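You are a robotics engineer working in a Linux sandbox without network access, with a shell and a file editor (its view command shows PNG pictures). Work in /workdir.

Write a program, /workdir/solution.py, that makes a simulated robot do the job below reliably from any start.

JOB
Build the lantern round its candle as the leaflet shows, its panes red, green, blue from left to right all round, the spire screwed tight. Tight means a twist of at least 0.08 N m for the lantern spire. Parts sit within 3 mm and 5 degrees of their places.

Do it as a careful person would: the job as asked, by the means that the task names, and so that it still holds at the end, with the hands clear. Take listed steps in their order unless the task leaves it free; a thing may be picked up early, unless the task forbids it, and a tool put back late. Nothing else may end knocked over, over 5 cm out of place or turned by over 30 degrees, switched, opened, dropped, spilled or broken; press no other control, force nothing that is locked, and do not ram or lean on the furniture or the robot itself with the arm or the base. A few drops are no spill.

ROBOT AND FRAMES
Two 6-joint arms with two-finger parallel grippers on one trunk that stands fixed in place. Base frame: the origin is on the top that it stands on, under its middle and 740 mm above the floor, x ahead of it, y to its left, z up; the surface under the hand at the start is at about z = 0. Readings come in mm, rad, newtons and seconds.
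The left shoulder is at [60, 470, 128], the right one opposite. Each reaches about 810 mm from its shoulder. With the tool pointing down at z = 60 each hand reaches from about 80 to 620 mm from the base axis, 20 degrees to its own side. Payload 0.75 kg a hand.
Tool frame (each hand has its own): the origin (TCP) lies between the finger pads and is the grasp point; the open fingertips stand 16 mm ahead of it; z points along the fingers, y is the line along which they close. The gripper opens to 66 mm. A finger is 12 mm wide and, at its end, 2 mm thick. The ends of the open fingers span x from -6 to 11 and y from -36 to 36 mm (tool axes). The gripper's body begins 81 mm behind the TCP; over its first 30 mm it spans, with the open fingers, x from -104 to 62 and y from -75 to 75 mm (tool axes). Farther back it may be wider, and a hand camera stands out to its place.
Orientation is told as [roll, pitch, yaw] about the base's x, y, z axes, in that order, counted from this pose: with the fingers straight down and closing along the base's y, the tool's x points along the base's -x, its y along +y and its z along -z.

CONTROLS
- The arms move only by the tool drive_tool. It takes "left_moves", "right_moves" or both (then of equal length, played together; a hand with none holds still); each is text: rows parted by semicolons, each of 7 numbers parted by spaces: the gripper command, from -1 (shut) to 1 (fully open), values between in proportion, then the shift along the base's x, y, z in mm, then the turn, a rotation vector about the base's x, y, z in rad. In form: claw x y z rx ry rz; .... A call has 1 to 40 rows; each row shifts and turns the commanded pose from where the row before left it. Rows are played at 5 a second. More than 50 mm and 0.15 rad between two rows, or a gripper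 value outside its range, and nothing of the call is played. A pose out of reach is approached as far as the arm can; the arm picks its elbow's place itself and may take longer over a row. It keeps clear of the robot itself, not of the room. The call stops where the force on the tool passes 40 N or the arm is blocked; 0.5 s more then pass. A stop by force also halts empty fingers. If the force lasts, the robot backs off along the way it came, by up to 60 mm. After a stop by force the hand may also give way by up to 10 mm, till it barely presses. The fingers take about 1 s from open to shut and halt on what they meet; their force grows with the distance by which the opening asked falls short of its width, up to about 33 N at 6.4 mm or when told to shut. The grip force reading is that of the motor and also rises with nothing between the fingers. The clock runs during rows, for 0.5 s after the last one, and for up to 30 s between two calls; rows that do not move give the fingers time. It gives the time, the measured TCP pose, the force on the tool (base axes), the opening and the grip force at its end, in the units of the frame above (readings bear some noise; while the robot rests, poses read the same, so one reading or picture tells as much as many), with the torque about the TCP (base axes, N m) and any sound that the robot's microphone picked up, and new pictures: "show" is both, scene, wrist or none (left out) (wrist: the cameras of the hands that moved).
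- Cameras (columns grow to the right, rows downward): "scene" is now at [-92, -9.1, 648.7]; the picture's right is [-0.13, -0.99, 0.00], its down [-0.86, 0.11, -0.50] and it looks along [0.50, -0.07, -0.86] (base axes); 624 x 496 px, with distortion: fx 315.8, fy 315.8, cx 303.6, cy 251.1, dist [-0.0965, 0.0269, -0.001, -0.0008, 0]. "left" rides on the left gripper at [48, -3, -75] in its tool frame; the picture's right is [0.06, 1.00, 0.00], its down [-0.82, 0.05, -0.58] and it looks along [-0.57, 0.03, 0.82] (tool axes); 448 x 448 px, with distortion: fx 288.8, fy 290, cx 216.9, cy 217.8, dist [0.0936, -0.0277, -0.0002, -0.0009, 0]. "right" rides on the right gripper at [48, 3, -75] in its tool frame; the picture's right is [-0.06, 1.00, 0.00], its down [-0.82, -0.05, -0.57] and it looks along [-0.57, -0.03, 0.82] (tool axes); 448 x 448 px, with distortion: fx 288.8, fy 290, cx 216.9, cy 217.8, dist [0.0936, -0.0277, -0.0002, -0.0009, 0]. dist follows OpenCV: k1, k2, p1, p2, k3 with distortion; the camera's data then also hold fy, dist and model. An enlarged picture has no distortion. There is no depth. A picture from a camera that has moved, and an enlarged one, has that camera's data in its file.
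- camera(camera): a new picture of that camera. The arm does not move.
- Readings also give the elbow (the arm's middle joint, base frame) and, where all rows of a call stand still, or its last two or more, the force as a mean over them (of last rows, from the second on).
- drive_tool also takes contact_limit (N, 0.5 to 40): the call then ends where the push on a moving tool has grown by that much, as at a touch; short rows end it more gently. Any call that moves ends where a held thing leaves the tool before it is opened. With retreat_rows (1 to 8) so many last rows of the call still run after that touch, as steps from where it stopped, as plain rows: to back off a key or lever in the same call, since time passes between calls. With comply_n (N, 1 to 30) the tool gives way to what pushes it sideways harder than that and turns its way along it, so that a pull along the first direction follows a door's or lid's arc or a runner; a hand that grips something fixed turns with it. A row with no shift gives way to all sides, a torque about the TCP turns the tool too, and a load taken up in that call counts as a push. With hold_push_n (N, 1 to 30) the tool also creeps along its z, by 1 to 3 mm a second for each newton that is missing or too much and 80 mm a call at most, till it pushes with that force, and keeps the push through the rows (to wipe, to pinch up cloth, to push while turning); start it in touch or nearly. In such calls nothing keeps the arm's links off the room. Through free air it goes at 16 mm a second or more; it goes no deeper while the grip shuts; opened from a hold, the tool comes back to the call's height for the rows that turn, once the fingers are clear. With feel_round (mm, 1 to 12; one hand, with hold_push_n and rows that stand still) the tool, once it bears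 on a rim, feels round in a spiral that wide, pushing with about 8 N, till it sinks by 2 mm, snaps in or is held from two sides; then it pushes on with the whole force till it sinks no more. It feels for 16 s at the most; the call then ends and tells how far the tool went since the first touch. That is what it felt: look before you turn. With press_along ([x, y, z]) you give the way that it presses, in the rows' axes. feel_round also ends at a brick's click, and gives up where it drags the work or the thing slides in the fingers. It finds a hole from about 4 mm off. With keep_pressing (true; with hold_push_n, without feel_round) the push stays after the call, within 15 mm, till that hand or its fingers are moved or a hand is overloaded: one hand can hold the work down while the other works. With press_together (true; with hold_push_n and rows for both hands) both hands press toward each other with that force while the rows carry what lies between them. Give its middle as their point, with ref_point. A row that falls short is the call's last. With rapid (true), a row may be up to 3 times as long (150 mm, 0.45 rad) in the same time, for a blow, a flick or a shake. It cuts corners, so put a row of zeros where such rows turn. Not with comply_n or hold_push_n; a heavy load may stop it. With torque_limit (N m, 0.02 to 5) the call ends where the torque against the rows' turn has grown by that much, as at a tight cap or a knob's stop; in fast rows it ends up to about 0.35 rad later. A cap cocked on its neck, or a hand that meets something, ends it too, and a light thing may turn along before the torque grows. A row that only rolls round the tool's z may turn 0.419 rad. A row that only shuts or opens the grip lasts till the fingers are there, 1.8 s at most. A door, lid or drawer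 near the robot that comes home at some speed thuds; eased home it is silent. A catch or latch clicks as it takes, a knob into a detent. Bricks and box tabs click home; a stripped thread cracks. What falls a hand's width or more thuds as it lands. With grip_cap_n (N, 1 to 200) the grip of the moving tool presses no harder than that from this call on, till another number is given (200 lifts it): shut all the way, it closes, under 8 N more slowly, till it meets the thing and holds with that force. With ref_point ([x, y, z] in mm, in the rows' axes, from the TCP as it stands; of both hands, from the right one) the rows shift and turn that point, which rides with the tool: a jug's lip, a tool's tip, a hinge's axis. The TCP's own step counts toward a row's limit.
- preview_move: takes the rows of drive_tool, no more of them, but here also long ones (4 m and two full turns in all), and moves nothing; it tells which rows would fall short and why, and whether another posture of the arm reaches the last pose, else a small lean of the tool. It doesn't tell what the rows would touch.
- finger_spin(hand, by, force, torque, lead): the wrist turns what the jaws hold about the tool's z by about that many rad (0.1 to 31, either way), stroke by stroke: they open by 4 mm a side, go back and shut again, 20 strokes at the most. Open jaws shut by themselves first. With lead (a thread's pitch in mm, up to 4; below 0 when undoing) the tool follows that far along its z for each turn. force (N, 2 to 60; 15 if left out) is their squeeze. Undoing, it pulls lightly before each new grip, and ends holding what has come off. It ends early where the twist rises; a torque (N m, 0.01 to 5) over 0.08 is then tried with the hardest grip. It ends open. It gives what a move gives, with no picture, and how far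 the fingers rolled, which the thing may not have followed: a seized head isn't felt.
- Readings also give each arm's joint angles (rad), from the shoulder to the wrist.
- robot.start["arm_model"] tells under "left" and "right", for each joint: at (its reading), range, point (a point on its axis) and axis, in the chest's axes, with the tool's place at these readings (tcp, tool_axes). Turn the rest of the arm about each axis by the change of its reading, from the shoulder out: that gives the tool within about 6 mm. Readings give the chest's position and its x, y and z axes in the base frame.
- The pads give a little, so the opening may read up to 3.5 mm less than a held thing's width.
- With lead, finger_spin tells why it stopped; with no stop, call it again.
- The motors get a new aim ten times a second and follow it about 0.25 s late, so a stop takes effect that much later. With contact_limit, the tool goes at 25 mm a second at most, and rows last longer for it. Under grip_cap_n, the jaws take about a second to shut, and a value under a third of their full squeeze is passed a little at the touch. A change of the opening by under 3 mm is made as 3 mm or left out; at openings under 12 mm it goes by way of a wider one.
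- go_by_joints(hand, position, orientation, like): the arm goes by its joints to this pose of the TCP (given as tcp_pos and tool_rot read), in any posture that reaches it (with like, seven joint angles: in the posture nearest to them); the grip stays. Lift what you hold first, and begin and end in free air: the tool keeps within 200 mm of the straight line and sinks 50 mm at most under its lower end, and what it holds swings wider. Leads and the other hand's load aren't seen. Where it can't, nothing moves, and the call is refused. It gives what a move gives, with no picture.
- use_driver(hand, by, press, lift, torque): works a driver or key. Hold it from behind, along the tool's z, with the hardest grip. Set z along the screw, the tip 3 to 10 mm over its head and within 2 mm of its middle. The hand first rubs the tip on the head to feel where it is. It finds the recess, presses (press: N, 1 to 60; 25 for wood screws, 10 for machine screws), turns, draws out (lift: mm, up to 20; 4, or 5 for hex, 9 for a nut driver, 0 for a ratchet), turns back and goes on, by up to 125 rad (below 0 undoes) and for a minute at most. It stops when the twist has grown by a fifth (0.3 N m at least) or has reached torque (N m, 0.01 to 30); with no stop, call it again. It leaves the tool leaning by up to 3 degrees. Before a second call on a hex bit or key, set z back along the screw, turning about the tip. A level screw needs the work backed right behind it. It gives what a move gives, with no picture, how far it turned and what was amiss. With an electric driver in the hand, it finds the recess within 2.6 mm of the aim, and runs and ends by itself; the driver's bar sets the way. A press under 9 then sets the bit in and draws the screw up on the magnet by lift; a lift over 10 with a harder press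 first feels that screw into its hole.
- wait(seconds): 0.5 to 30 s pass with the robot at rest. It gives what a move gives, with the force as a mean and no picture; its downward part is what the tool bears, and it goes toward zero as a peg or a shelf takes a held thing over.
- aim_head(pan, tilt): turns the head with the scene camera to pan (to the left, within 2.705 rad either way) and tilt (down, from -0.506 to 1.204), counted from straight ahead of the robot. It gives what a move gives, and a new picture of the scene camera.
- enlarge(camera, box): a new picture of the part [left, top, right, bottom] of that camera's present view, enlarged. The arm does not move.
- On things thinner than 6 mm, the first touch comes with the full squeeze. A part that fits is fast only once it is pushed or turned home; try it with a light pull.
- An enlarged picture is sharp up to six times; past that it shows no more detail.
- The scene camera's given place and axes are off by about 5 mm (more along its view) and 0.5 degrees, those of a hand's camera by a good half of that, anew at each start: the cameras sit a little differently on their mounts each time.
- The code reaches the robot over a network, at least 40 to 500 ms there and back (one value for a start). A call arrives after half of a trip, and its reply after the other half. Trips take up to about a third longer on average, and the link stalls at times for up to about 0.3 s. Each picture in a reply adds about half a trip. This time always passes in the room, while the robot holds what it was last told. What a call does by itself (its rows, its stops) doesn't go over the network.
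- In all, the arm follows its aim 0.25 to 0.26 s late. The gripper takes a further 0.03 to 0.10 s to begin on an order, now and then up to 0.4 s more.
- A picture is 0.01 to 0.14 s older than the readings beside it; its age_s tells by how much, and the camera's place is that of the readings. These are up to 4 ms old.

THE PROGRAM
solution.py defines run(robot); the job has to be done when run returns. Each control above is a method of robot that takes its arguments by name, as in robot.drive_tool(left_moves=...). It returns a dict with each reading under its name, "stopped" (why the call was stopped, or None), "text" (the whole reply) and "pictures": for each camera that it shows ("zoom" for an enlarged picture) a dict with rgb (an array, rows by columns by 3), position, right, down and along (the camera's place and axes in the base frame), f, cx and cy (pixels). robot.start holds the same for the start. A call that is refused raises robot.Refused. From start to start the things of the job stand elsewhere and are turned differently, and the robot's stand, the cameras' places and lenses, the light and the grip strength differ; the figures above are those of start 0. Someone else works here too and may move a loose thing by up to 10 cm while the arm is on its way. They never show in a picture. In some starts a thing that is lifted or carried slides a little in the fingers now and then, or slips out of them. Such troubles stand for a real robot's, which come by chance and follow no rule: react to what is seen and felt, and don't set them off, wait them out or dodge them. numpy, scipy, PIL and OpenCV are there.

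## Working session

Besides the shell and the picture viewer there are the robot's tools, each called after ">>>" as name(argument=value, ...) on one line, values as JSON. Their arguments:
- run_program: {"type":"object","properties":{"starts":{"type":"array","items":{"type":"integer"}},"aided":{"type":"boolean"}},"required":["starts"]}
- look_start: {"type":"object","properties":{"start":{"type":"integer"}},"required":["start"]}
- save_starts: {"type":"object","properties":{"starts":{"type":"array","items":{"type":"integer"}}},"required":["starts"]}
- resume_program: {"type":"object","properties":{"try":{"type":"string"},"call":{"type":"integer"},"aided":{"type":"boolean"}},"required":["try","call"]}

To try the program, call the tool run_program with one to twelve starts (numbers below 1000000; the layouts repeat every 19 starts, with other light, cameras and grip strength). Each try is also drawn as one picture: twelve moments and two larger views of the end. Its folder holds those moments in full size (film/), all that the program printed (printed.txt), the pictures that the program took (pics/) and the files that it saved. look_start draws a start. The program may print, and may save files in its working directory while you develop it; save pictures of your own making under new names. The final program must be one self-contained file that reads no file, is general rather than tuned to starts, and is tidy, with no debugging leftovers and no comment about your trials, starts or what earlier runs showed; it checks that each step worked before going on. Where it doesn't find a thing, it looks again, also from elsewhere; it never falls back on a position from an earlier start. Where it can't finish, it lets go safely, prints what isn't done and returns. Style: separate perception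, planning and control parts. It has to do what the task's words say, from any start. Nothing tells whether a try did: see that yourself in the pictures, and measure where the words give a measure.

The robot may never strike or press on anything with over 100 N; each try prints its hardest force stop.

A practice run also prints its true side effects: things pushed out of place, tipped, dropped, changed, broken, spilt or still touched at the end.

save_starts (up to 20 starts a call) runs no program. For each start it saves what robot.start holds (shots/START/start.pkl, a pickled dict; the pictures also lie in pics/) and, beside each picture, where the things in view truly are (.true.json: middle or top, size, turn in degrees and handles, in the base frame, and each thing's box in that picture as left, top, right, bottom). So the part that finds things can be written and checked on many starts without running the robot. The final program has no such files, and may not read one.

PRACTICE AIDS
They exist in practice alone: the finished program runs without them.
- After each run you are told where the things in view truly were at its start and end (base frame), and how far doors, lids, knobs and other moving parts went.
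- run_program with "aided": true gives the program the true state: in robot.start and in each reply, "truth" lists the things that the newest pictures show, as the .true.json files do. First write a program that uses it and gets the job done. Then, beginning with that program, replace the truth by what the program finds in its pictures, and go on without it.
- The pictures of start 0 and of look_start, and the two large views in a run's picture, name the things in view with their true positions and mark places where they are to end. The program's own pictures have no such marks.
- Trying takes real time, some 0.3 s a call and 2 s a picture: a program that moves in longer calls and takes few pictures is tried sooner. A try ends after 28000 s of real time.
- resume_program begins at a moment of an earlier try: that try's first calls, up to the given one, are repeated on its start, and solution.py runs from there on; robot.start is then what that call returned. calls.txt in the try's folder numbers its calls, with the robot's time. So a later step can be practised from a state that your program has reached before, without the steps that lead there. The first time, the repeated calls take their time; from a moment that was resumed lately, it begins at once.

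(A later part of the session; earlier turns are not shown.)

View /workdir/view/b.png

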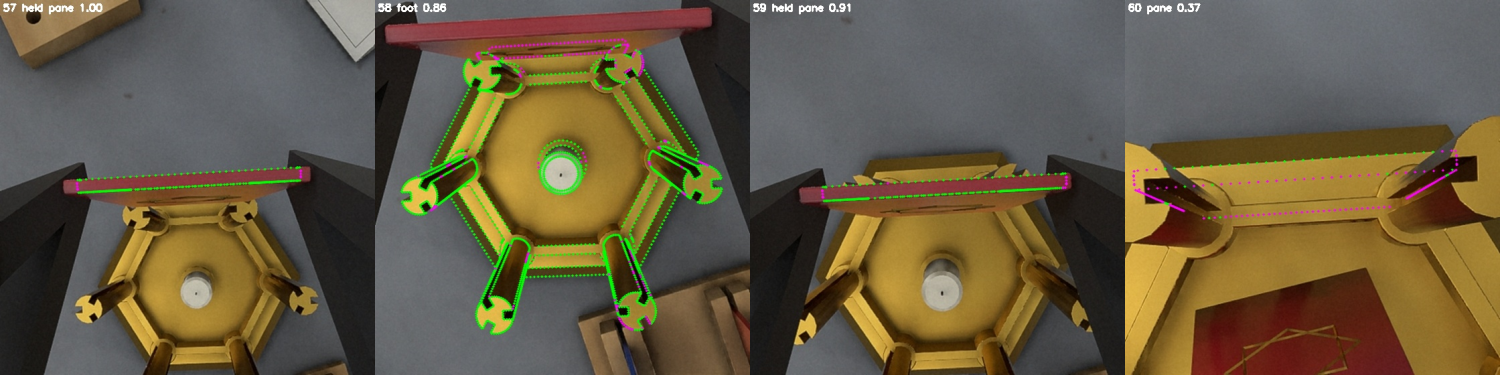

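View /workdir/view/a.png

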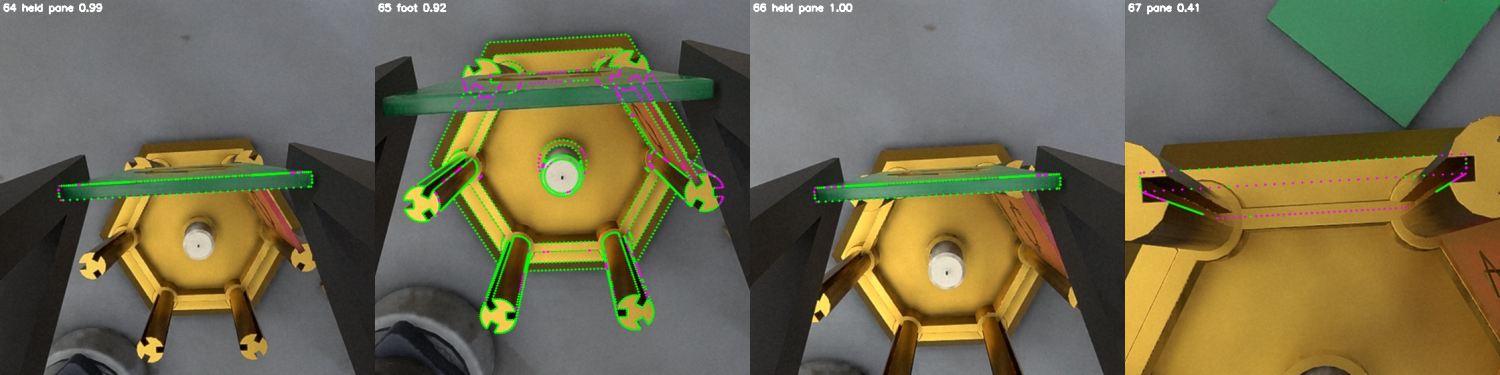

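```bash
cd /workdir; for d in runs/04[014]_start*; do awk -v d=$d '/at pane/{t=$NF} /width 5[01]/{if(t!=""){print d, "tilt",t; p=1}} /== /{p=0;t=""} p&&/held pane|seen|seated|TROUBLE|foot sup/{print "    ",$0}' $d/log.txt; done | cut -c1-130 | head -70; cat src/k_grasps.py
```

```text
runs/040_start59 tilt 25.18
      390.0 c197 [50] held pane sup 0.99 n 197 [ 0.87  0.82 -0.21 -0.1   0.1  -0.01]
      390.0 c198 [51] foot sup 1.00 n 51 [ 1.   -0.63  0.95  0.27 -0.18  0.56]
      398.4 c203 [52] held pane sup 0.99 n 178 [ 0.    0.04 -0.01  0.01  0.    0.04]
      398.4 c203   seen [-0.85 -0.18 88.33]
      405.3 c207   seated [-0.75  0.04 -2.81]
runs/040_start59 tilt 21.99
      426.7 c216 [55] held pane sup 0.82 n 164 [-0.18  2.12 -0.33  0.53 -0.12  0.24]
      426.7 c217 [56] foot sup 1.00 n 69 [ 0.18  0.89 -1.42 -0.43 -0.12 -0.71]
      435.2 c222 [57] held pane sup 0.92 n 166 [-0.06  0.02 -0.08  0.02  0.04 -0.04]
      435.2 c222   seen [-0.48 -0.3  88.07]
      442.1 c226   seated [ 0.87  1.46 -0.93]
runs/040_start62 tilt 14.85
      404.2 c207 [51] held pane sup 0.99 n 198 [ 0.62  0.29 -3.09 -0.42 -0.02 -0.35]
      404.2 c208 [52] foot sup 0.93 n 280 [ 1.63 -0.42  1.   -0.03 -0.13  0.14]
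      409.7 c211 [53] held pane sup 0.98 n 178 [-0.04 -0.02  0.04  0.01 -0.01  0.06]
      409.7 c211   seen [ 0.32  0.86 87.41]
      416.8 c215   seated [ 0.08  0.37 -3.34]
runs/041_start66 tilt 24.96
      493.2 c239 [62] held pane sup 0.97 n 203 [ 1.02  4.74 -7.35  3.05 -0.68 -0.06]
      493.2 c240 [63] foot sup 1.00 n 76 [ 0.43 -0.78 -0.62 -0.22 -0.   -0.19]
      503.2 c246 [64] held pane sup 0.98 n 187 [ 0.03  0.03 -0.04  0.03 -0.03  0.06]
      503.2 c246   seen [ 0.3  -0.99 87.13]
      510.6 c250   seated [-0.73  0.66 -2.44]
runs/041_start67 tilt 24.70
      474.3 c221 [54] held pane sup 0.98 n 205 [ 0.55  0.9   2.69  0.64 -0.4  -0.38]
      474.3 c222 [55] foot sup 1.00 n 77 [ 0.31  0.4   0.35  0.08 -0.05  0.35]
      482.2 c226 [56] held pane sup 0.98 n 186 [ 0.01 -0.01  0.01  0.01  0.02  0.09]
      482.2 c226   seen [-0.73  1.3  88.85]
      489.2 c230   seated [-0.84 -1.05 -3.89]
runs/041_start69 tilt 33.80
      434.9 c219 [64] held pane sup 0.96 n 201 [ 0.84  0.47  1.15 -0.15 -0.09  0.18]
      434.9 c220 [65] foot sup 0.00 n 0 [0. 0. 0. 0. 0. 0.]
      434.9 c220 TROUBLE the foot is not where it was
runs/041_start70 tilt 17.53
      431.4 c221 [51] held pane sup 0.98 n 194 [ 0.07  0.25 -0.77 -0.27  0.2  -0.33]
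      431.4 c222 [52] foot sup 0.94 n 260 [-0.34 -3.34 -0.9   0.09 -0.29  0.84]
      436.6 c225 [53] held pane sup 0.99 n 181 [-0.01  0.    0.01  0.02  0.01  0.02]
      436.6 c225   seen [ 0.93  0.27 90.34]
      442.8 c229   seated [-0.2   0.61 -2.36]
runs/041_start75 tilt 16.79
      424.9 c203 [51] held pane sup 0.88 n 178 [-0.62  2.92 -1.85  0.89  0.62  0.01]
      424.9 c204 [52] foot sup 0.92 n 265 [ 0.65 -0.11 -0.6  -0.09 -0.23  0.06]
      440.1 c214 [53] held pane sup 0.85 n 173 [ 0.   -0.05  0.07 -0.02  0.    0.08]
      440.1 c215 [54] foot sup 0.95 n 379 [ 0.56  0.37 -1.06 -0.07  0.04  0.02]
      445.8 c218 [55] held pane sup 0.85 n 155 [ 0.03  0.08 -0.26  0.12 -0.05  0.06]
      445.8 c218   seen [-0.62 -0.5  85.87]
      452.6 c222   seated [-2.49  0.56 -4.94]
runs/044_start78 tilt 30.77
      458.4 c213 [57] held pane sup 1.00 n 191 [ 6.55  8.47 -8.16  3.86 -2.73 -0.01]
      458.4 c214 [58] foot sup 0.86 n 1749 [-0.29  0.01  0.28 -0.06 -0.05 -0.08]
      466.8 c218 [59] held pane sup 0.91 n 183 [ 0.34 -0.19 -0.78  0.46  0.56 -0.01]
      466.8 c218   seen [-0.64 -0.67 81.08]
      474.2 c222 TROUBLE the pane is not where it was
      492.1 c229 [61] foot sup 0.81 n 1501 [ 1.11 -2.91  0.21 -0.11  0.48 -0.53]
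      500.1 c233 [68] foot sup 0.86 n 1889 [-0.8  -2.67  0.03 -0.41 -0.19  0.02]
runs/044_start85 tilt 15.57
      508.3 c238 [59] held pane sup 0.85 n 182 [-0.16  0.57 -0.53  1.87 -1.09 -0.13]
      508.3 c239 [60] foot sup 0.95 n 1126 [ 0.71 -0.51  0.01 -0.07 -0.07  0.35]
      516.2 c243 [61] held pane sup 0.89 n 165 [ 0.02 -0.06 -0.09  0.01  0.01 -0.03]
      516.2 c243   seen [-0.65 -0.19 84.18]
      523.6 c247   seated [0.99 1.08 0.05]
runs/044_start86 tilt 25.52
      462.4 c251 [64] held pane sup 0.99 n 194 [-3.25 -3.47  2.27 -2.53  1.99  0.2 ]
      462.4 c252 [65] foot sup 0.92 n 1640 [ 0.52  0.14  0.47  0.04  0.12 -0.04]
      469.3 c256 [66] held pane sup 1.00 n 179 [-0.02  0.04 -0.31  0.09  0.08  0.01]
      469.3 c256   seen [-1.02 -1.32 85.08]
      475.6 c260 TROUBLE the pane is not where it was
      491.6 c267 [68] foot sup 0.83 n 1635 [ 3.49  3.39 -0.3   0.09 -0.05  1.54]
      498.7 c271 [74] foot sup 0.89 n 1876 [-2.03 -1.41  0.05 -0.09 -0.04 -0.56]
from j_planner import *
# =============================================================================
# Planning: grasps, viewpoints and the building site
# =============================================================================

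STANDOFF, HOVER = 35.0, 12.0


def grip(height, azimuth, tilt, pad=PAD):
    """The tool's pose in a part's frame: the pads meet its axis at that height, from above at no tilt."""
    return shift(z=height) @ turn(EZ, azimuth) @ turn(EY, -tilt) @ pose(axes=FINGERS_DOWN) @ pose(-pad)


class Handling:
    """How an upright part is gripped, how deep it sits in its rack and in its seat, and how well to aim it."""

    def __init__(self, width, play, heights, azimuths, tilts, rack_depth, seat_depth, aim=1.0, pad=PAD):
        self.width, self.play = width, play
        self.rack_depth, self.seat_depth, self.aim = rack_depth, seat_depth, aim
        self.grips = [(0.5 * rank + (tilt / 18) ** 2 + 0.2 * (tilt < 0), grip(height, azimuth, tilt * DEG, pad))
                      for rank, height in enumerate(heights) for tilt in tilts
                      for azimuth in np.arange(azimuths) * 2 * np.pi / azimuths]


HANDLING = {
    "foot": Handling(29.0, 10, [27], 36, [0, 12, 24], 0, 0),
    "candle": Handling(22.0, 12, [44], 12, [0, 12, 24, 36], 0, 17),
    "post": Handling(15.8, 9, [62, 70, 79], 24, [0, 10, 20, 30], 16, PEG_LENGTH),
    "pane": Handling(3.0, 10, [50, 60, 38], 2, [0, 8, 16, 24, 32, -8, -16], 18, POST_TOP - FOOT_TOP),
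    "roof": Handling(26.0, 12, [61.5], 12, [0, 12, 24, 36], 0, 9),
    "spire": Handling(28.0, 8, [12.5], 12, [0], 0, STUD_TOP - KNOB_TOP, aim=0.7, pad=PAD * EZ),
}
# Held by its edges, a pane can be set in with the hand leaning across it, which reaches the far slots.
HANDLING["pane"].grips += [(2 + (tilt / 24) ** 2 + 3 * (tilt > 0), grip(82, side * np.pi / 2, tilt * DEG))
                           for tilt in (-16, -24, -32, -40, -48, 16, 24) for side in (-1, 1)]
LYING_HEIGHTS = {"candle": 44, "post": 80, "pane": 62, "spire": 10.5}
SLANTED, SQUARE = (55, 48, 42, 62), (90, 105, 75, 120, 60, 132, 48)


def grip_width(part, grasp):
    """How wide the part is between the fingers; a pane may be held by its faces or by its edges."""
    return PANE_WIDTH if part.name == "pane" and abs(grasp[0, 1]) > 0.7 else HANDLING[part.name].width


def opening_for(part, grasp):
    return min(FULL_OPENING, grip_width(part, grasp) + 2 * HANDLING[part.name].play)


def depth_in(part, base):
    handling = HANDLING[part.name]
    return handling.rack_depth if base.name.endswith("rack") else handling.seat_depth


def lift_for(part):
    """How high a part is lifted so that it is clear even if it slides in the fingers."""
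    return HANDLING[part.name].rack_depth + HOVER + part.slide


def backed_off(part, grasp, gap):
    """The grasp drawn back along the fingers till their tips are that far from the part."""
    return grasp @ shift(z=min(0.0, apply(inverse(grasp), part.shape.corners)[:, 2].min()) - FINGERTIP - gap)


def plan_transfer(planner, part, start, seats, depth, grips):
    """The best grasp for taking a part at a start and setting it that deep into one of the seats; and its cost."""
    above, lifted = shift(z=depth + HOVER), shift(z=lift_for(part))
    options = {}
    for cost, grasp in grips:
        opening = opening_for(part, grasp)
        taking = [start @ backed_off(part, grasp, STANDOFF), start @ grasp, lifted @ start @ grasp]
        if all(planner.posture(tool)[0] < np.inf for tool in taking):
            if box_gap(apply(inverse(grasp), part.shape.skin), 0, hand_boxes(opening)) > 1:
                options.setdefault((grip_width(part, grasp), opening), []).extend(
                    (cost, [*taking, above @ seat @ grasp, shift(z=0.3 * depth) @ seat @ grasp], grasp) for seat in seats)
    choices = [planner.choose(alike, hand_boxes(*widths)) for widths, alike in options.items()]
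    return min(choices, key=lambda choice: choice[1], default=(None, np.inf))


def plan_grasp(planner, part, seats, depth=0.0, grips=None):
    """The best grasp for taking a part from where it is, or None."""
    return plan_transfer(planner, part, part.pose, seats, depth, grips or HANDLING[part.name].grips)[0]


def plan_lying_places(planner, part, spots, seats, depth):
    """The poses at the spots from which a lying part can be taken at a slant and stood in a seat, the best first."""
    places, grips = lying_places(part, spots), lying_grips(part, SLANTED, [0])
    costs = np.array([plan_transfer(planner, part, place, seats, depth, grips)[1] for place in places])
    return [places[k] for k in np.argsort(costs) if costs[k] < costs.min() + 2.5]


def pushing_grips(part, goal):
    """The grips in which one finger pushes the part to its goal."""
    way = unit((inverse(part.pose) @ goal)[:3, 3])
    return [(cost + 20 * (1 - abs(way @ grasp[:3, 1])), grasp) for cost, grasp in HANDLING[part.name].grips]


def underside(part):
    """The turn about a lying part's axis that takes its x axis to the side on which it lies."""
    angle = heading(-part.pose[2, :3])
    return turn(EZ, np.copysign(np.pi / 2, angle) if part.name == "pane" else angle)


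def lying_grips(part, slants, leans=(0, 15, -15, 27, -27)):
    """The grips on a lying part in which the fingers make these angles with its axis and lean so far aside.

    They are drawn back till the fingertips reach just to its underside.
    """
    floor = apply(inverse(underside(part)), part.shape.corners)[:, 0].max()
    grips = []
    for rank, slant in enumerate(slants):
        for aside in leans if part.name != "pane" else [0]:
            for azimuth, sign in ((0, 1), (np.pi, -1)):
                grasp = grip(LYING_HEIGHTS[part.name], azimuth + aside * DEG, sign * slant * DEG)
                half = opening_for(part, underside(part) @ grasp) / 2 + 2
                tips = np.vstack([FINGER_END + side * half * EY for side in (-1, 1)])
                back = max(0.0, apply(grasp, tips)[:, 0].max() - floor)
                if back < 5 or not aside:
                    grips.append((0.3 * rank + abs(aside) / 12, underside(part) @ shift(x=-back) @ grasp))
    return grips


def standing_places(part, spots):
    """Upright poses at the spots. A part that was lying is set on its rim, from where it rocks upright."""
    places = [upright((*spot, 0), yaw) for spot in spots for yaw in np.arange(12) * np.pi / 6]
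    if part.holder is not None or not part.lying:
        return places
    rim = shift(x=0.7 * part.shape.bounds[1, 0])
    return [place @ rim @ turn(EY, 10 * DEG) @ inverse(underside(part) @ rim) for place in places]


def lying_places(part, spots):
    """Poses at the spots in which a lying part is level, with the same side down."""
    level = turn(EY, np.pi / 2) @ inverse(underside(part)) @ pose(-part.centre)
    return [part.settled(upright((*spot, 0), yaw) @ level) for spot in spots for yaw in np.arange(12) * np.pi / 6]


def plan_spots(world, part, reaches, keep_out=()):
    """Free places on the table, the best first; reaches tells how far each arm gets with ease."""
    points = np.vstack([STAND.skin, *keep_out] + [apply(t.pose, t.shape.skin) for t in world.known([part])])
    points = points[points[:, 2] < 200]
    grid = np.array([(x, y) for x in range(80, 441, 15) for y in range(-330, 331, 15)], float)
    rooms = np.array([(np.linalg.norm(points[:, :2] - spot, axis=1) - 0.2 * points[:, 2]).min() for spot in grid])
    costs = (np.maximum(0, 70 - rooms) / 15) ** 2 + np.linalg.norm(grid - part.middle[:2], axis=1) / 300
    for arm, easy in reaches:
        reach = np.linalg.norm(grid - arm.chain.shoulder[:2], axis=1)
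        costs += (np.maximum(0, reach - easy) / 30) ** 2 + (np.maximum(0, 260 - reach) / 30) ** 2
    costs[rooms < part.centre[2] + 15] = np.inf
    spots = []
    for k in np.argsort(costs):
        if costs[k] < costs.min() + 3 and all(np.linalg.norm(grid[k] - spot) > 40 for spot in spots):
            spots.append(grid[k])
            if len(spots) == 3:
                break
    return spots


def plan_seat(planner, part, seats, depth):
    """Which of the seats suits the part as it is held; the earlier ones are preferred."""
    grasp = inverse(part.local)
    options = [(0.1 * k, [shift(z=height) @ seat @ grasp for height in (depth + HOVER, 0.3 * depth)], k)
               for k, seat in enumerate(seats)]
    return planner.choose(options, hand_boxes(planner.arm.width, planner.arm.width + 8), least_gap=0.0)[0]


def plan_view(planner, target, distance, tilt=0.0, roll=None, least_gap=TRAVEL_GAP):
    """A tool pose from which the camera sees the target clear of the fingers; tilt and roll are wishes."""
    arm = planner.arm
    azimuth = heading(target - arm.chain.shoulder)
    rolls = np.arange(-150, 180, 30) if roll is None else roll + np.array([0, -20, 20, -40, 40])
    options = []
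    for more in (0, 10, 20, 30, 45):
        for rolled in rolls:
            for scale in (1.0, 0.85, 1.2):
                axes = (turn(EZ, azimuth) @ turn(EY, -(tilt + more) * DEG) @ turn(EZ, rolled * DEG))[:3, :3] @ FINGERS_DOWN
                sight = arm.mount[:3, 3] + scale * distance * np.array([-0.26, 0, 0.966])
                tool = pose(target - axes @ sight, axes)
                cost = (more / 15) ** 2 + 5 * abs(scale - 1) + (0 if roll is None else ((rolled - roll) / 15) ** 2)
                options.append((cost, [tool], tool))
    return planner.choose(options, hand_boxes(arm.width), least_gap, planner.load)[0]


def plan_site(world, post_arm, pane_arm, movable):
    """Where to slide the foot so that both arms can work on it.

    Far from the arm that sets the panes, a post is to point away from it, so that no slot lies straight across.
    """
    here = world.foot.pose[:2, 3]
    points = np.vstack([STAND.skin] + [apply(t.pose, t.shape.skin) for t in world.known([world.foot, *movable])])
    points = points[points[:, 2] < 40, :2]
    room = min(100.0, np.linalg.norm(points - here, axis=1).min() - 1)

    def cost(site):
        posts, panes = (np.linalg.norm(site - arm.chain.shoulder[:2]) for arm in (post_arm, pane_arm))
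        return (max(0.0, panes - 460) / 10) ** 2 + (max(0.0, posts - 505) / 14) ** 2 + np.linalg.norm(site - here) / 40

    sites = [here] + [np.array([x, y], float) for x in range(165, 330, 5) for y in range(-120, 120, 5)]
    site = next(site for site in sorted(sites, key=cost) if way_gap(points, here, site) >= room)
    away, yaw = site - pane_arm.chain.shoulder[:2], heading(world.foot.pose[:3, 0])
    if np.linalg.norm(away) > 468:
        yaw += wrap(heading(away) - yaw, SIXTH)
    return upright((*site, 0), yaw)


def building_room(foot, site):
    """Points round the foot's way to its site and round the lantern that will stand there."""
    ring = polar(FOOT.bounds[1, 0], np.arange(24) * np.pi / 12)
    way = [ring + place for place in np.linspace(foot.pose[:3, 3], site[:3, 3], 8)]
    return np.vstack([*way, ring + site[:3, 3] + POST_TOP * EZ])


def way_gap(points, start, end):
    """The least distance of points on the table from a straight way."""
    way, offsets = (end - start)[:2], points[:, :2] - start[:2]
    along = np.clip(offsets @ way / (way @ way + 1e-9), 0, 1)
    return np.linalg.norm(offsets - along[:, None] * way, axis=1).min()
```

```bash
cd /workdir && cat t33.py sim.py; cat src/j_planner.py
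```

```text
from sim import *
dry()
for n in map(int,sys.argv[1:]):
    job=with_leaflet(n); W=job.world; dry_run(job,0,9)
    base=shift(y=8)@W.foot.pose; L,Rr=job.arms; job.park(L); job.park(Rr)
    away=heading(W.foot.middle-Rr.chain.shoulder); print(n)
    for off in (0,10,20,30):
        W.foot.put(upright(base[:3,3],away+(off-30)*DEG)); out=[]
        for k in (5,0,1):
            s=''
            for p in W.panes:
                g=plan_grasp(job.planner(Rr,[p]),p,[W.foot.pose@x for x in p.likes(SLOTS[k])],96)
                s+=' ...' if g is None else ' %s%2d'%(('E' if g[2,0]<0 else 'e') if grip_width(p,g)>9 else 'f',180-lean(g)/DEG+.5)
            out.append('%+4d:%s'%((k if k<3 else -1)*60+off,s))
        print('   ',' | '.join(out),flush=True)
"""dev: a Job with the true layout and no robot, for planning tests"""
import sys,pickle; sys.path[:0]=['/workdir','/workdir/src']
from layouts import things
from m_job import *
import devhooks, m_job, l_skills
class R:
    class Refused(Exception): pass
def job_for(n):
    r=R(); r.start=pickle.load(open(f'/workdir/shots/{n}/start.pkl','rb')); r.start['truth']=things(n)
    job=Job(r); truth_survey(job)
    for arm in job.arms: set_tool(arm,pose(arm.chain.shoulder+(200,0,170),FINGERS_DOWN))
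    return job
def set_tool(arm,tool):
    q=arm.joints_for(tool); T=arm.chain.forward(q); rd=arm.link.readings; s=arm.side
    rd[s+'_joint angles']=np.insert(q,2,0); rd[s+'_tcp_pos']=T[:3,3]; rd[s+'_tool_rot']=Rotation.from_matrix(T[:3,:3]@FINGERS_DOWN).as_euler('xyz')
def top(job,title='',extra=()):
    im=np.full((300,440,3),255,np.uint8); S=0.42
    px=lambda p:np.int32(np.c_[220-np.atleast_2d(p)[:,1]*S,275-np.atleast_2d(p)[:,0]*S])
    for sh,P,col in [(t.shape,t.pose,(0,0,200) if t.name=='spire' else (0,150,0) if t.name=='candle' else (0,0,0)) for t in job.world.known()]+[(s,P,(255,0,200)) for s,P in extra]:
        cv2.polylines(im,[cv2.convexHull(px(apply(P,sh.corners)))],True,col,1)
    for c,r in(((0,0,0),62),((60,470,0),110),((60,-470,0),110),((60,470,0),505),((60,-470,0),470)): cv2.circle(im,tuple(px(np.array(c))[0].tolist()),int(r*S),(200,160,120),1)
    cv2.putText(im,str(title),(5,20),0,.6,(0,0,0),2); return im
def mosaic(ims,cols=3):
    while len(ims)%cols: ims.append(ims[0]*0+255)
    cv2.imwrite('/workdir/view/a.png',np.vstack([np.hstack(ims[k:k+cols]) for k in range(0,len(ims),cols)]))
# ---- dry run: arms teleport, perception is perfect
import h_arm, f_survey, time
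def set_q(arm,q):
    T=arm.chain.forward(q); rd=arm.link.readings; s=arm.side
    rd[s+'_joint angles']=np.insert(q,2,0); rd[s+'_tcp_pos']=T[:3,3]; rd[s+'_tool_rot']=Rotation.from_matrix(T[:3,:3]@FINGERS_DOWN).as_euler('xyz')
EVENTS=[]
def dry():
    import os; os.chdir('/tmp')
    def follow(self,path,free=True,**o):
        set_q(self,np.array(path)[-1])
        if self.claw>-1: self.link.readings[self.side+'_width']=(self.claw+1)*33
        return True
    def open_to(self,w,**o): self.claw=claw_for(w); self.link.readings[self.side+'_width']=w
    Arm.follow=follow; Arm.regain_aim=lambda s:None; Arm.open_to=open_to
    Arm.roll=lambda s,a,**o:(set_q(s,s.q+a*s.chain.roll_sense*np.eye(6)[5]),True)[1]; Arm.spin_tight=lambda s,t,l:t
    Skills.sight=lambda s,arm,thing,r,t:thing.pose; Skills.check_grip=lambda s,a,p:None; Skills.calibrate=lambda s,a:None; Skills.caught=lambda *a:True
    old=Skills.close_on
    def close_on(s,arm,part,grasp):
        old(s,arm,part,grasp); arm.link.readings[arm.side+'_width']=grip_width(part,grasp)
        EVENTS.append('%s:%s%d%s'%(arm.side[0],part.name[:4],round(180-lean(arm.pose)/DEG),'h' if part.name=='post' and apply(grasp,PAD)[2]>72 else ''))
    Skills.close_on=close_on
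    Job.survey=lambda s:None; Job.regrip_spire=lambda s,a:0.0
    for m in list(sys.modules.values()):
        if getattr(m,'log',None) is devhooks.log and m is not devhooks: m.log=lambda *a:None
def with_leaflet(n):
    job=job_for(n); W=job.world; import os
    f=f'/workdir/shots/{n}/leaflet.npy'
    if not os.path.exists(f):
        f_survey.show=lambda *a:None
        v=View(job.link.readings['pictures']['scene']); p=search(lambda *a:v,World(),World().leaflet)
        if p is None: print('no leaflet',n); p=upright((430,150,0),0)
        np.save(f,W.leaflet.settled(p))
    W.leaflet.put(np.load(f)); return job
def dry_run(job,first=0,last=99):
    EVENTS.clear()
    for name,step in list(job.steps())[first:last]:
        try: step()
        except Trouble as e: EVENTS.append(f'!!! {name}: {e}'); return False
    return True
from h_arm import *
# =============================================================================
# Planning: postures, clearance and routes
# =============================================================================

LONGEST_STRETCH, EASY_STRETCH = 594.0, 520.0
TRAVEL_GAP = 25.0
PALM_BOXES = [((-35, -76, -110), (30, 76, -70)), ((30, -12, -97), (62, 12, -68)),
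              ((-120, -30, -145), (-30, 30, -90)), ((-40, -40, -235), (40, 40, -110))]
FINGER_SECTIONS = [(6, 16, -5, 10, 6.5), (-5, 6, -9.5, 12.5, 11), (-15, -5, -13, 14.5, 15.5),
                   (-28, -15, -17.5, 17, 20), (-42, -28, -22.5, 20.5, 25.5), (-70, -42, -30, 29, 30)]
LINK_RADIUS = 45.0
LIFTS = [(0, 0), (-0.1, 0), (-0.22, 0), (-0.4, 0.1), (-0.7, 0.4)]


def hand_boxes(width, opening=0.0):
    """The gripper, as low and high corners of boxes in the tool's frame; the fingers may open from their width."""
    inner, outer = width / 2, max(width, opening) / 2
    fingers = [((x0, y0, z0), (x1, y1, z1)) for z0, z1, x0, x1, thick in FINGER_SECTIONS
               for y0, y1 in ((inner, outer + thick), (-outer - thick, -inner))]
    return np.array(PALM_BOXES + fingers, float)


def box_gap(points, radii, boxes):
    """The least distance between balls and boxes that lie along the axes."""
    beyond = np.abs(points[:, None] - boxes.mean(1)) - np.ptp(boxes, axis=1) / 2
    distance = np.linalg.norm(np.maximum(beyond, 0), axis=2) + np.minimum(beyond.max(2), 0)
    return (distance.T - radii).min(initial=1000.0)


class Planner:
    """Plans for one arm among the things as they are known now."""

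    def __init__(self, world, arm, other, ignore=()):
        self.arm, self.load = arm, world.load_of(arm)
        self.postures = {}
        skins = [STAND.skin] + [apply(t.pose, t.shape.skin) for t in world.known([*ignore, *self.load])]
        hand = Shape()
        for low, high in hand_boxes(other.width):
            hand.box(low, high, weight=0)
        skins.append(apply(other.pose, hand.skin))
        joints = other.chain.frames(other.q + other.offsets)[1]
        links = np.vstack([np.linspace(joints[a], joints[b], 10) for a, b in ((1, 2), (2, 4))])
        self.points = np.vstack(skins + [links])
        self.radii = np.r_[np.zeros(len(self.points) - len(links)), np.full(len(links), LINK_RADIUS)]
        self.foreign = np.linalg.norm(self.points[:, :2] - arm.chain.shoulder[:2], axis=1) > 112

    def posture(self, tool):
        """The strain of reaching a pose (infinite if it cannot be done) and the joint angles."""
        key = tool.tobytes()
        if key not in self.postures:
            chain = self.arm.chain
            stretch, q = chain.stretch(tool), chain.solve(tool)
            strain = np.inf
            if q is not None and stretch <= LONGEST_STRETCH:
                q = q - self.arm.offsets
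                room = np.minimum(q - chain.limits[:, 0], chain.limits[:, 1] - q)
                if room.min() > 0.08 and q[4] > 0.35:
                    strain = ((max(0.0, stretch - EASY_STRETCH) / 45) ** 3 + 0.5 * q[3] ** 2
                              + 25 * (np.maximum(0.35 - room, 0) ** 2).sum() + 4 * max(0.0, 0.9 - q[4]) ** 2)
            self.postures[key] = strain, q
        return self.postures[key]

    def gap(self, q, boxes, load=()):
        """The least distance of arm, hand and a load that may have slid from all else.

        The fingertips may come near the table.
        """
        tool, joints, _ = self.arm.chain.frames(q + self.arm.offsets)
        near = np.linalg.norm(self.points - apply(tool, (0, 0, -70)), axis=1) < 250
        points, radii = apply(inverse(tool), self.points[near]), self.radii[near]
        lowest = tool[2, 3] + np.minimum(*(boxes * tool[2, :3]).transpose(1, 0, 2)).sum(1)
        gaps = [box_gap(points, radii, boxes), lowest[:len(PALM_BOXES)].min(), 2 * lowest.min() + 8]
        for thing in load:
            slid = shift(z=-thing.slide) @ tool @ thing.local
            gaps.append(box_gap(apply(inverse(slid), self.points[near]), radii, thing.shape.bounds[None]))
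            gaps.append(apply(slid, thing.shape.corners)[:, 2].min())
        for a, b in ((1, 2), (2, 4)):
            offsets, link = self.points[self.foreign] - joints[a], joints[b] - joints[a]
            along = np.clip(offsets @ link / (link @ link), 0, 1)
            distance = np.linalg.norm(offsets - along[:, None] * link, axis=1)
            gaps.append((distance - self.radii[self.foreign]).min() - LINK_RADIUS)
        return min(gaps)

    def choose(self, options, boxes, least_gap=3.0, load=()):
        """Of options (cost, tool poses, result), the result of the cheapest that is reachable and clear.

        Also gives its cost, which is infinite if there is none.
        """
        ranked, now = [], self.arm.q
        for cost, tools, result in options:
            strains, postures = zip(*(self.posture(tool) for tool in tools))
            if max(strains) < np.inf:
                ranked.append((cost + 2 * np.mean(strains) + 0.12 * np.abs(postures[0] - now).sum(), postures, result))
        best, gaps = (None, np.inf), {}
        for cost, postures, result in sorted(ranked, key=lambda entry: entry[0]):
            if cost >= best[1]:
                break
            for q in postures:
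                if id(q) not in gaps:
                    gaps[id(q)] = self.gap(q, boxes, load)
                if gaps[id(q)] < least_gap:
                    break
            else:
                cost += 0.03 * max(0.0, least_gap + 9 - min(gaps[id(q)] for q in postures)) ** 2
                best = min(best, (result, cost), key=lambda entry: entry[1])
        return best

    def route(self, goal):
        """The corners of a clear way in joint space; the arm rises at both ends as far as need be."""
        arm, start, boxes = self.arm, self.arm.q, hand_boxes(self.arm.width)
        ends = [(arm.tool_at(q)[:3, 3], self.gap(q, boxes, self.load)) for q in (start, goal)]

        def shortfall(a, b):
            worst = 0.0
            for q in np.linspace(a, b, 3 + int(arm.travel(a, b) / 22)):
                place = arm.tool_at(q)[:3, 3]
                wanted = min(TRAVEL_GAP, *(min(gap, 14.0) - 2 + 0.12 * np.linalg.norm(place - end) for end, gap in ends))
                worst = max(worst, wanted - self.gap(q, boxes, self.load))
            return worst

        def raised(q, lift):
            limits = arm.chain.limits
            return np.clip(q + (0, *lift, 0, 0, 0), limits[:, 0] + 0.05, limits[:, 1] - 0.05) if any(lift) else q

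        pairs = sorted(((a, b) for a in LIFTS for b in LIFTS), key=lambda pair: -pair[0][0] - pair[1][0])
        legs, best = {}, (np.inf, None)
        for a, b in pairs:
            corners = [start, raised(start, a), raised(goal, b), goal]
            worst = 0.0
            for key, k in ((("up", a), 0), (("down", b), 2), ((a, b), 1)):
                if key not in legs and worst < best[0]:
                    legs[key] = shortfall(corners[k], corners[k + 1])
                worst = max(worst, legs.get(key, 0.0))
            if worst < best[0]:
                best = worst, [q for before, q in zip(corners, corners[1:]) if q is not before]
            if worst == 0:
                break
        if best[0] > 12:
            raise Trouble(f"the {arm.side} arm has no clear way")
        return best[1]
```

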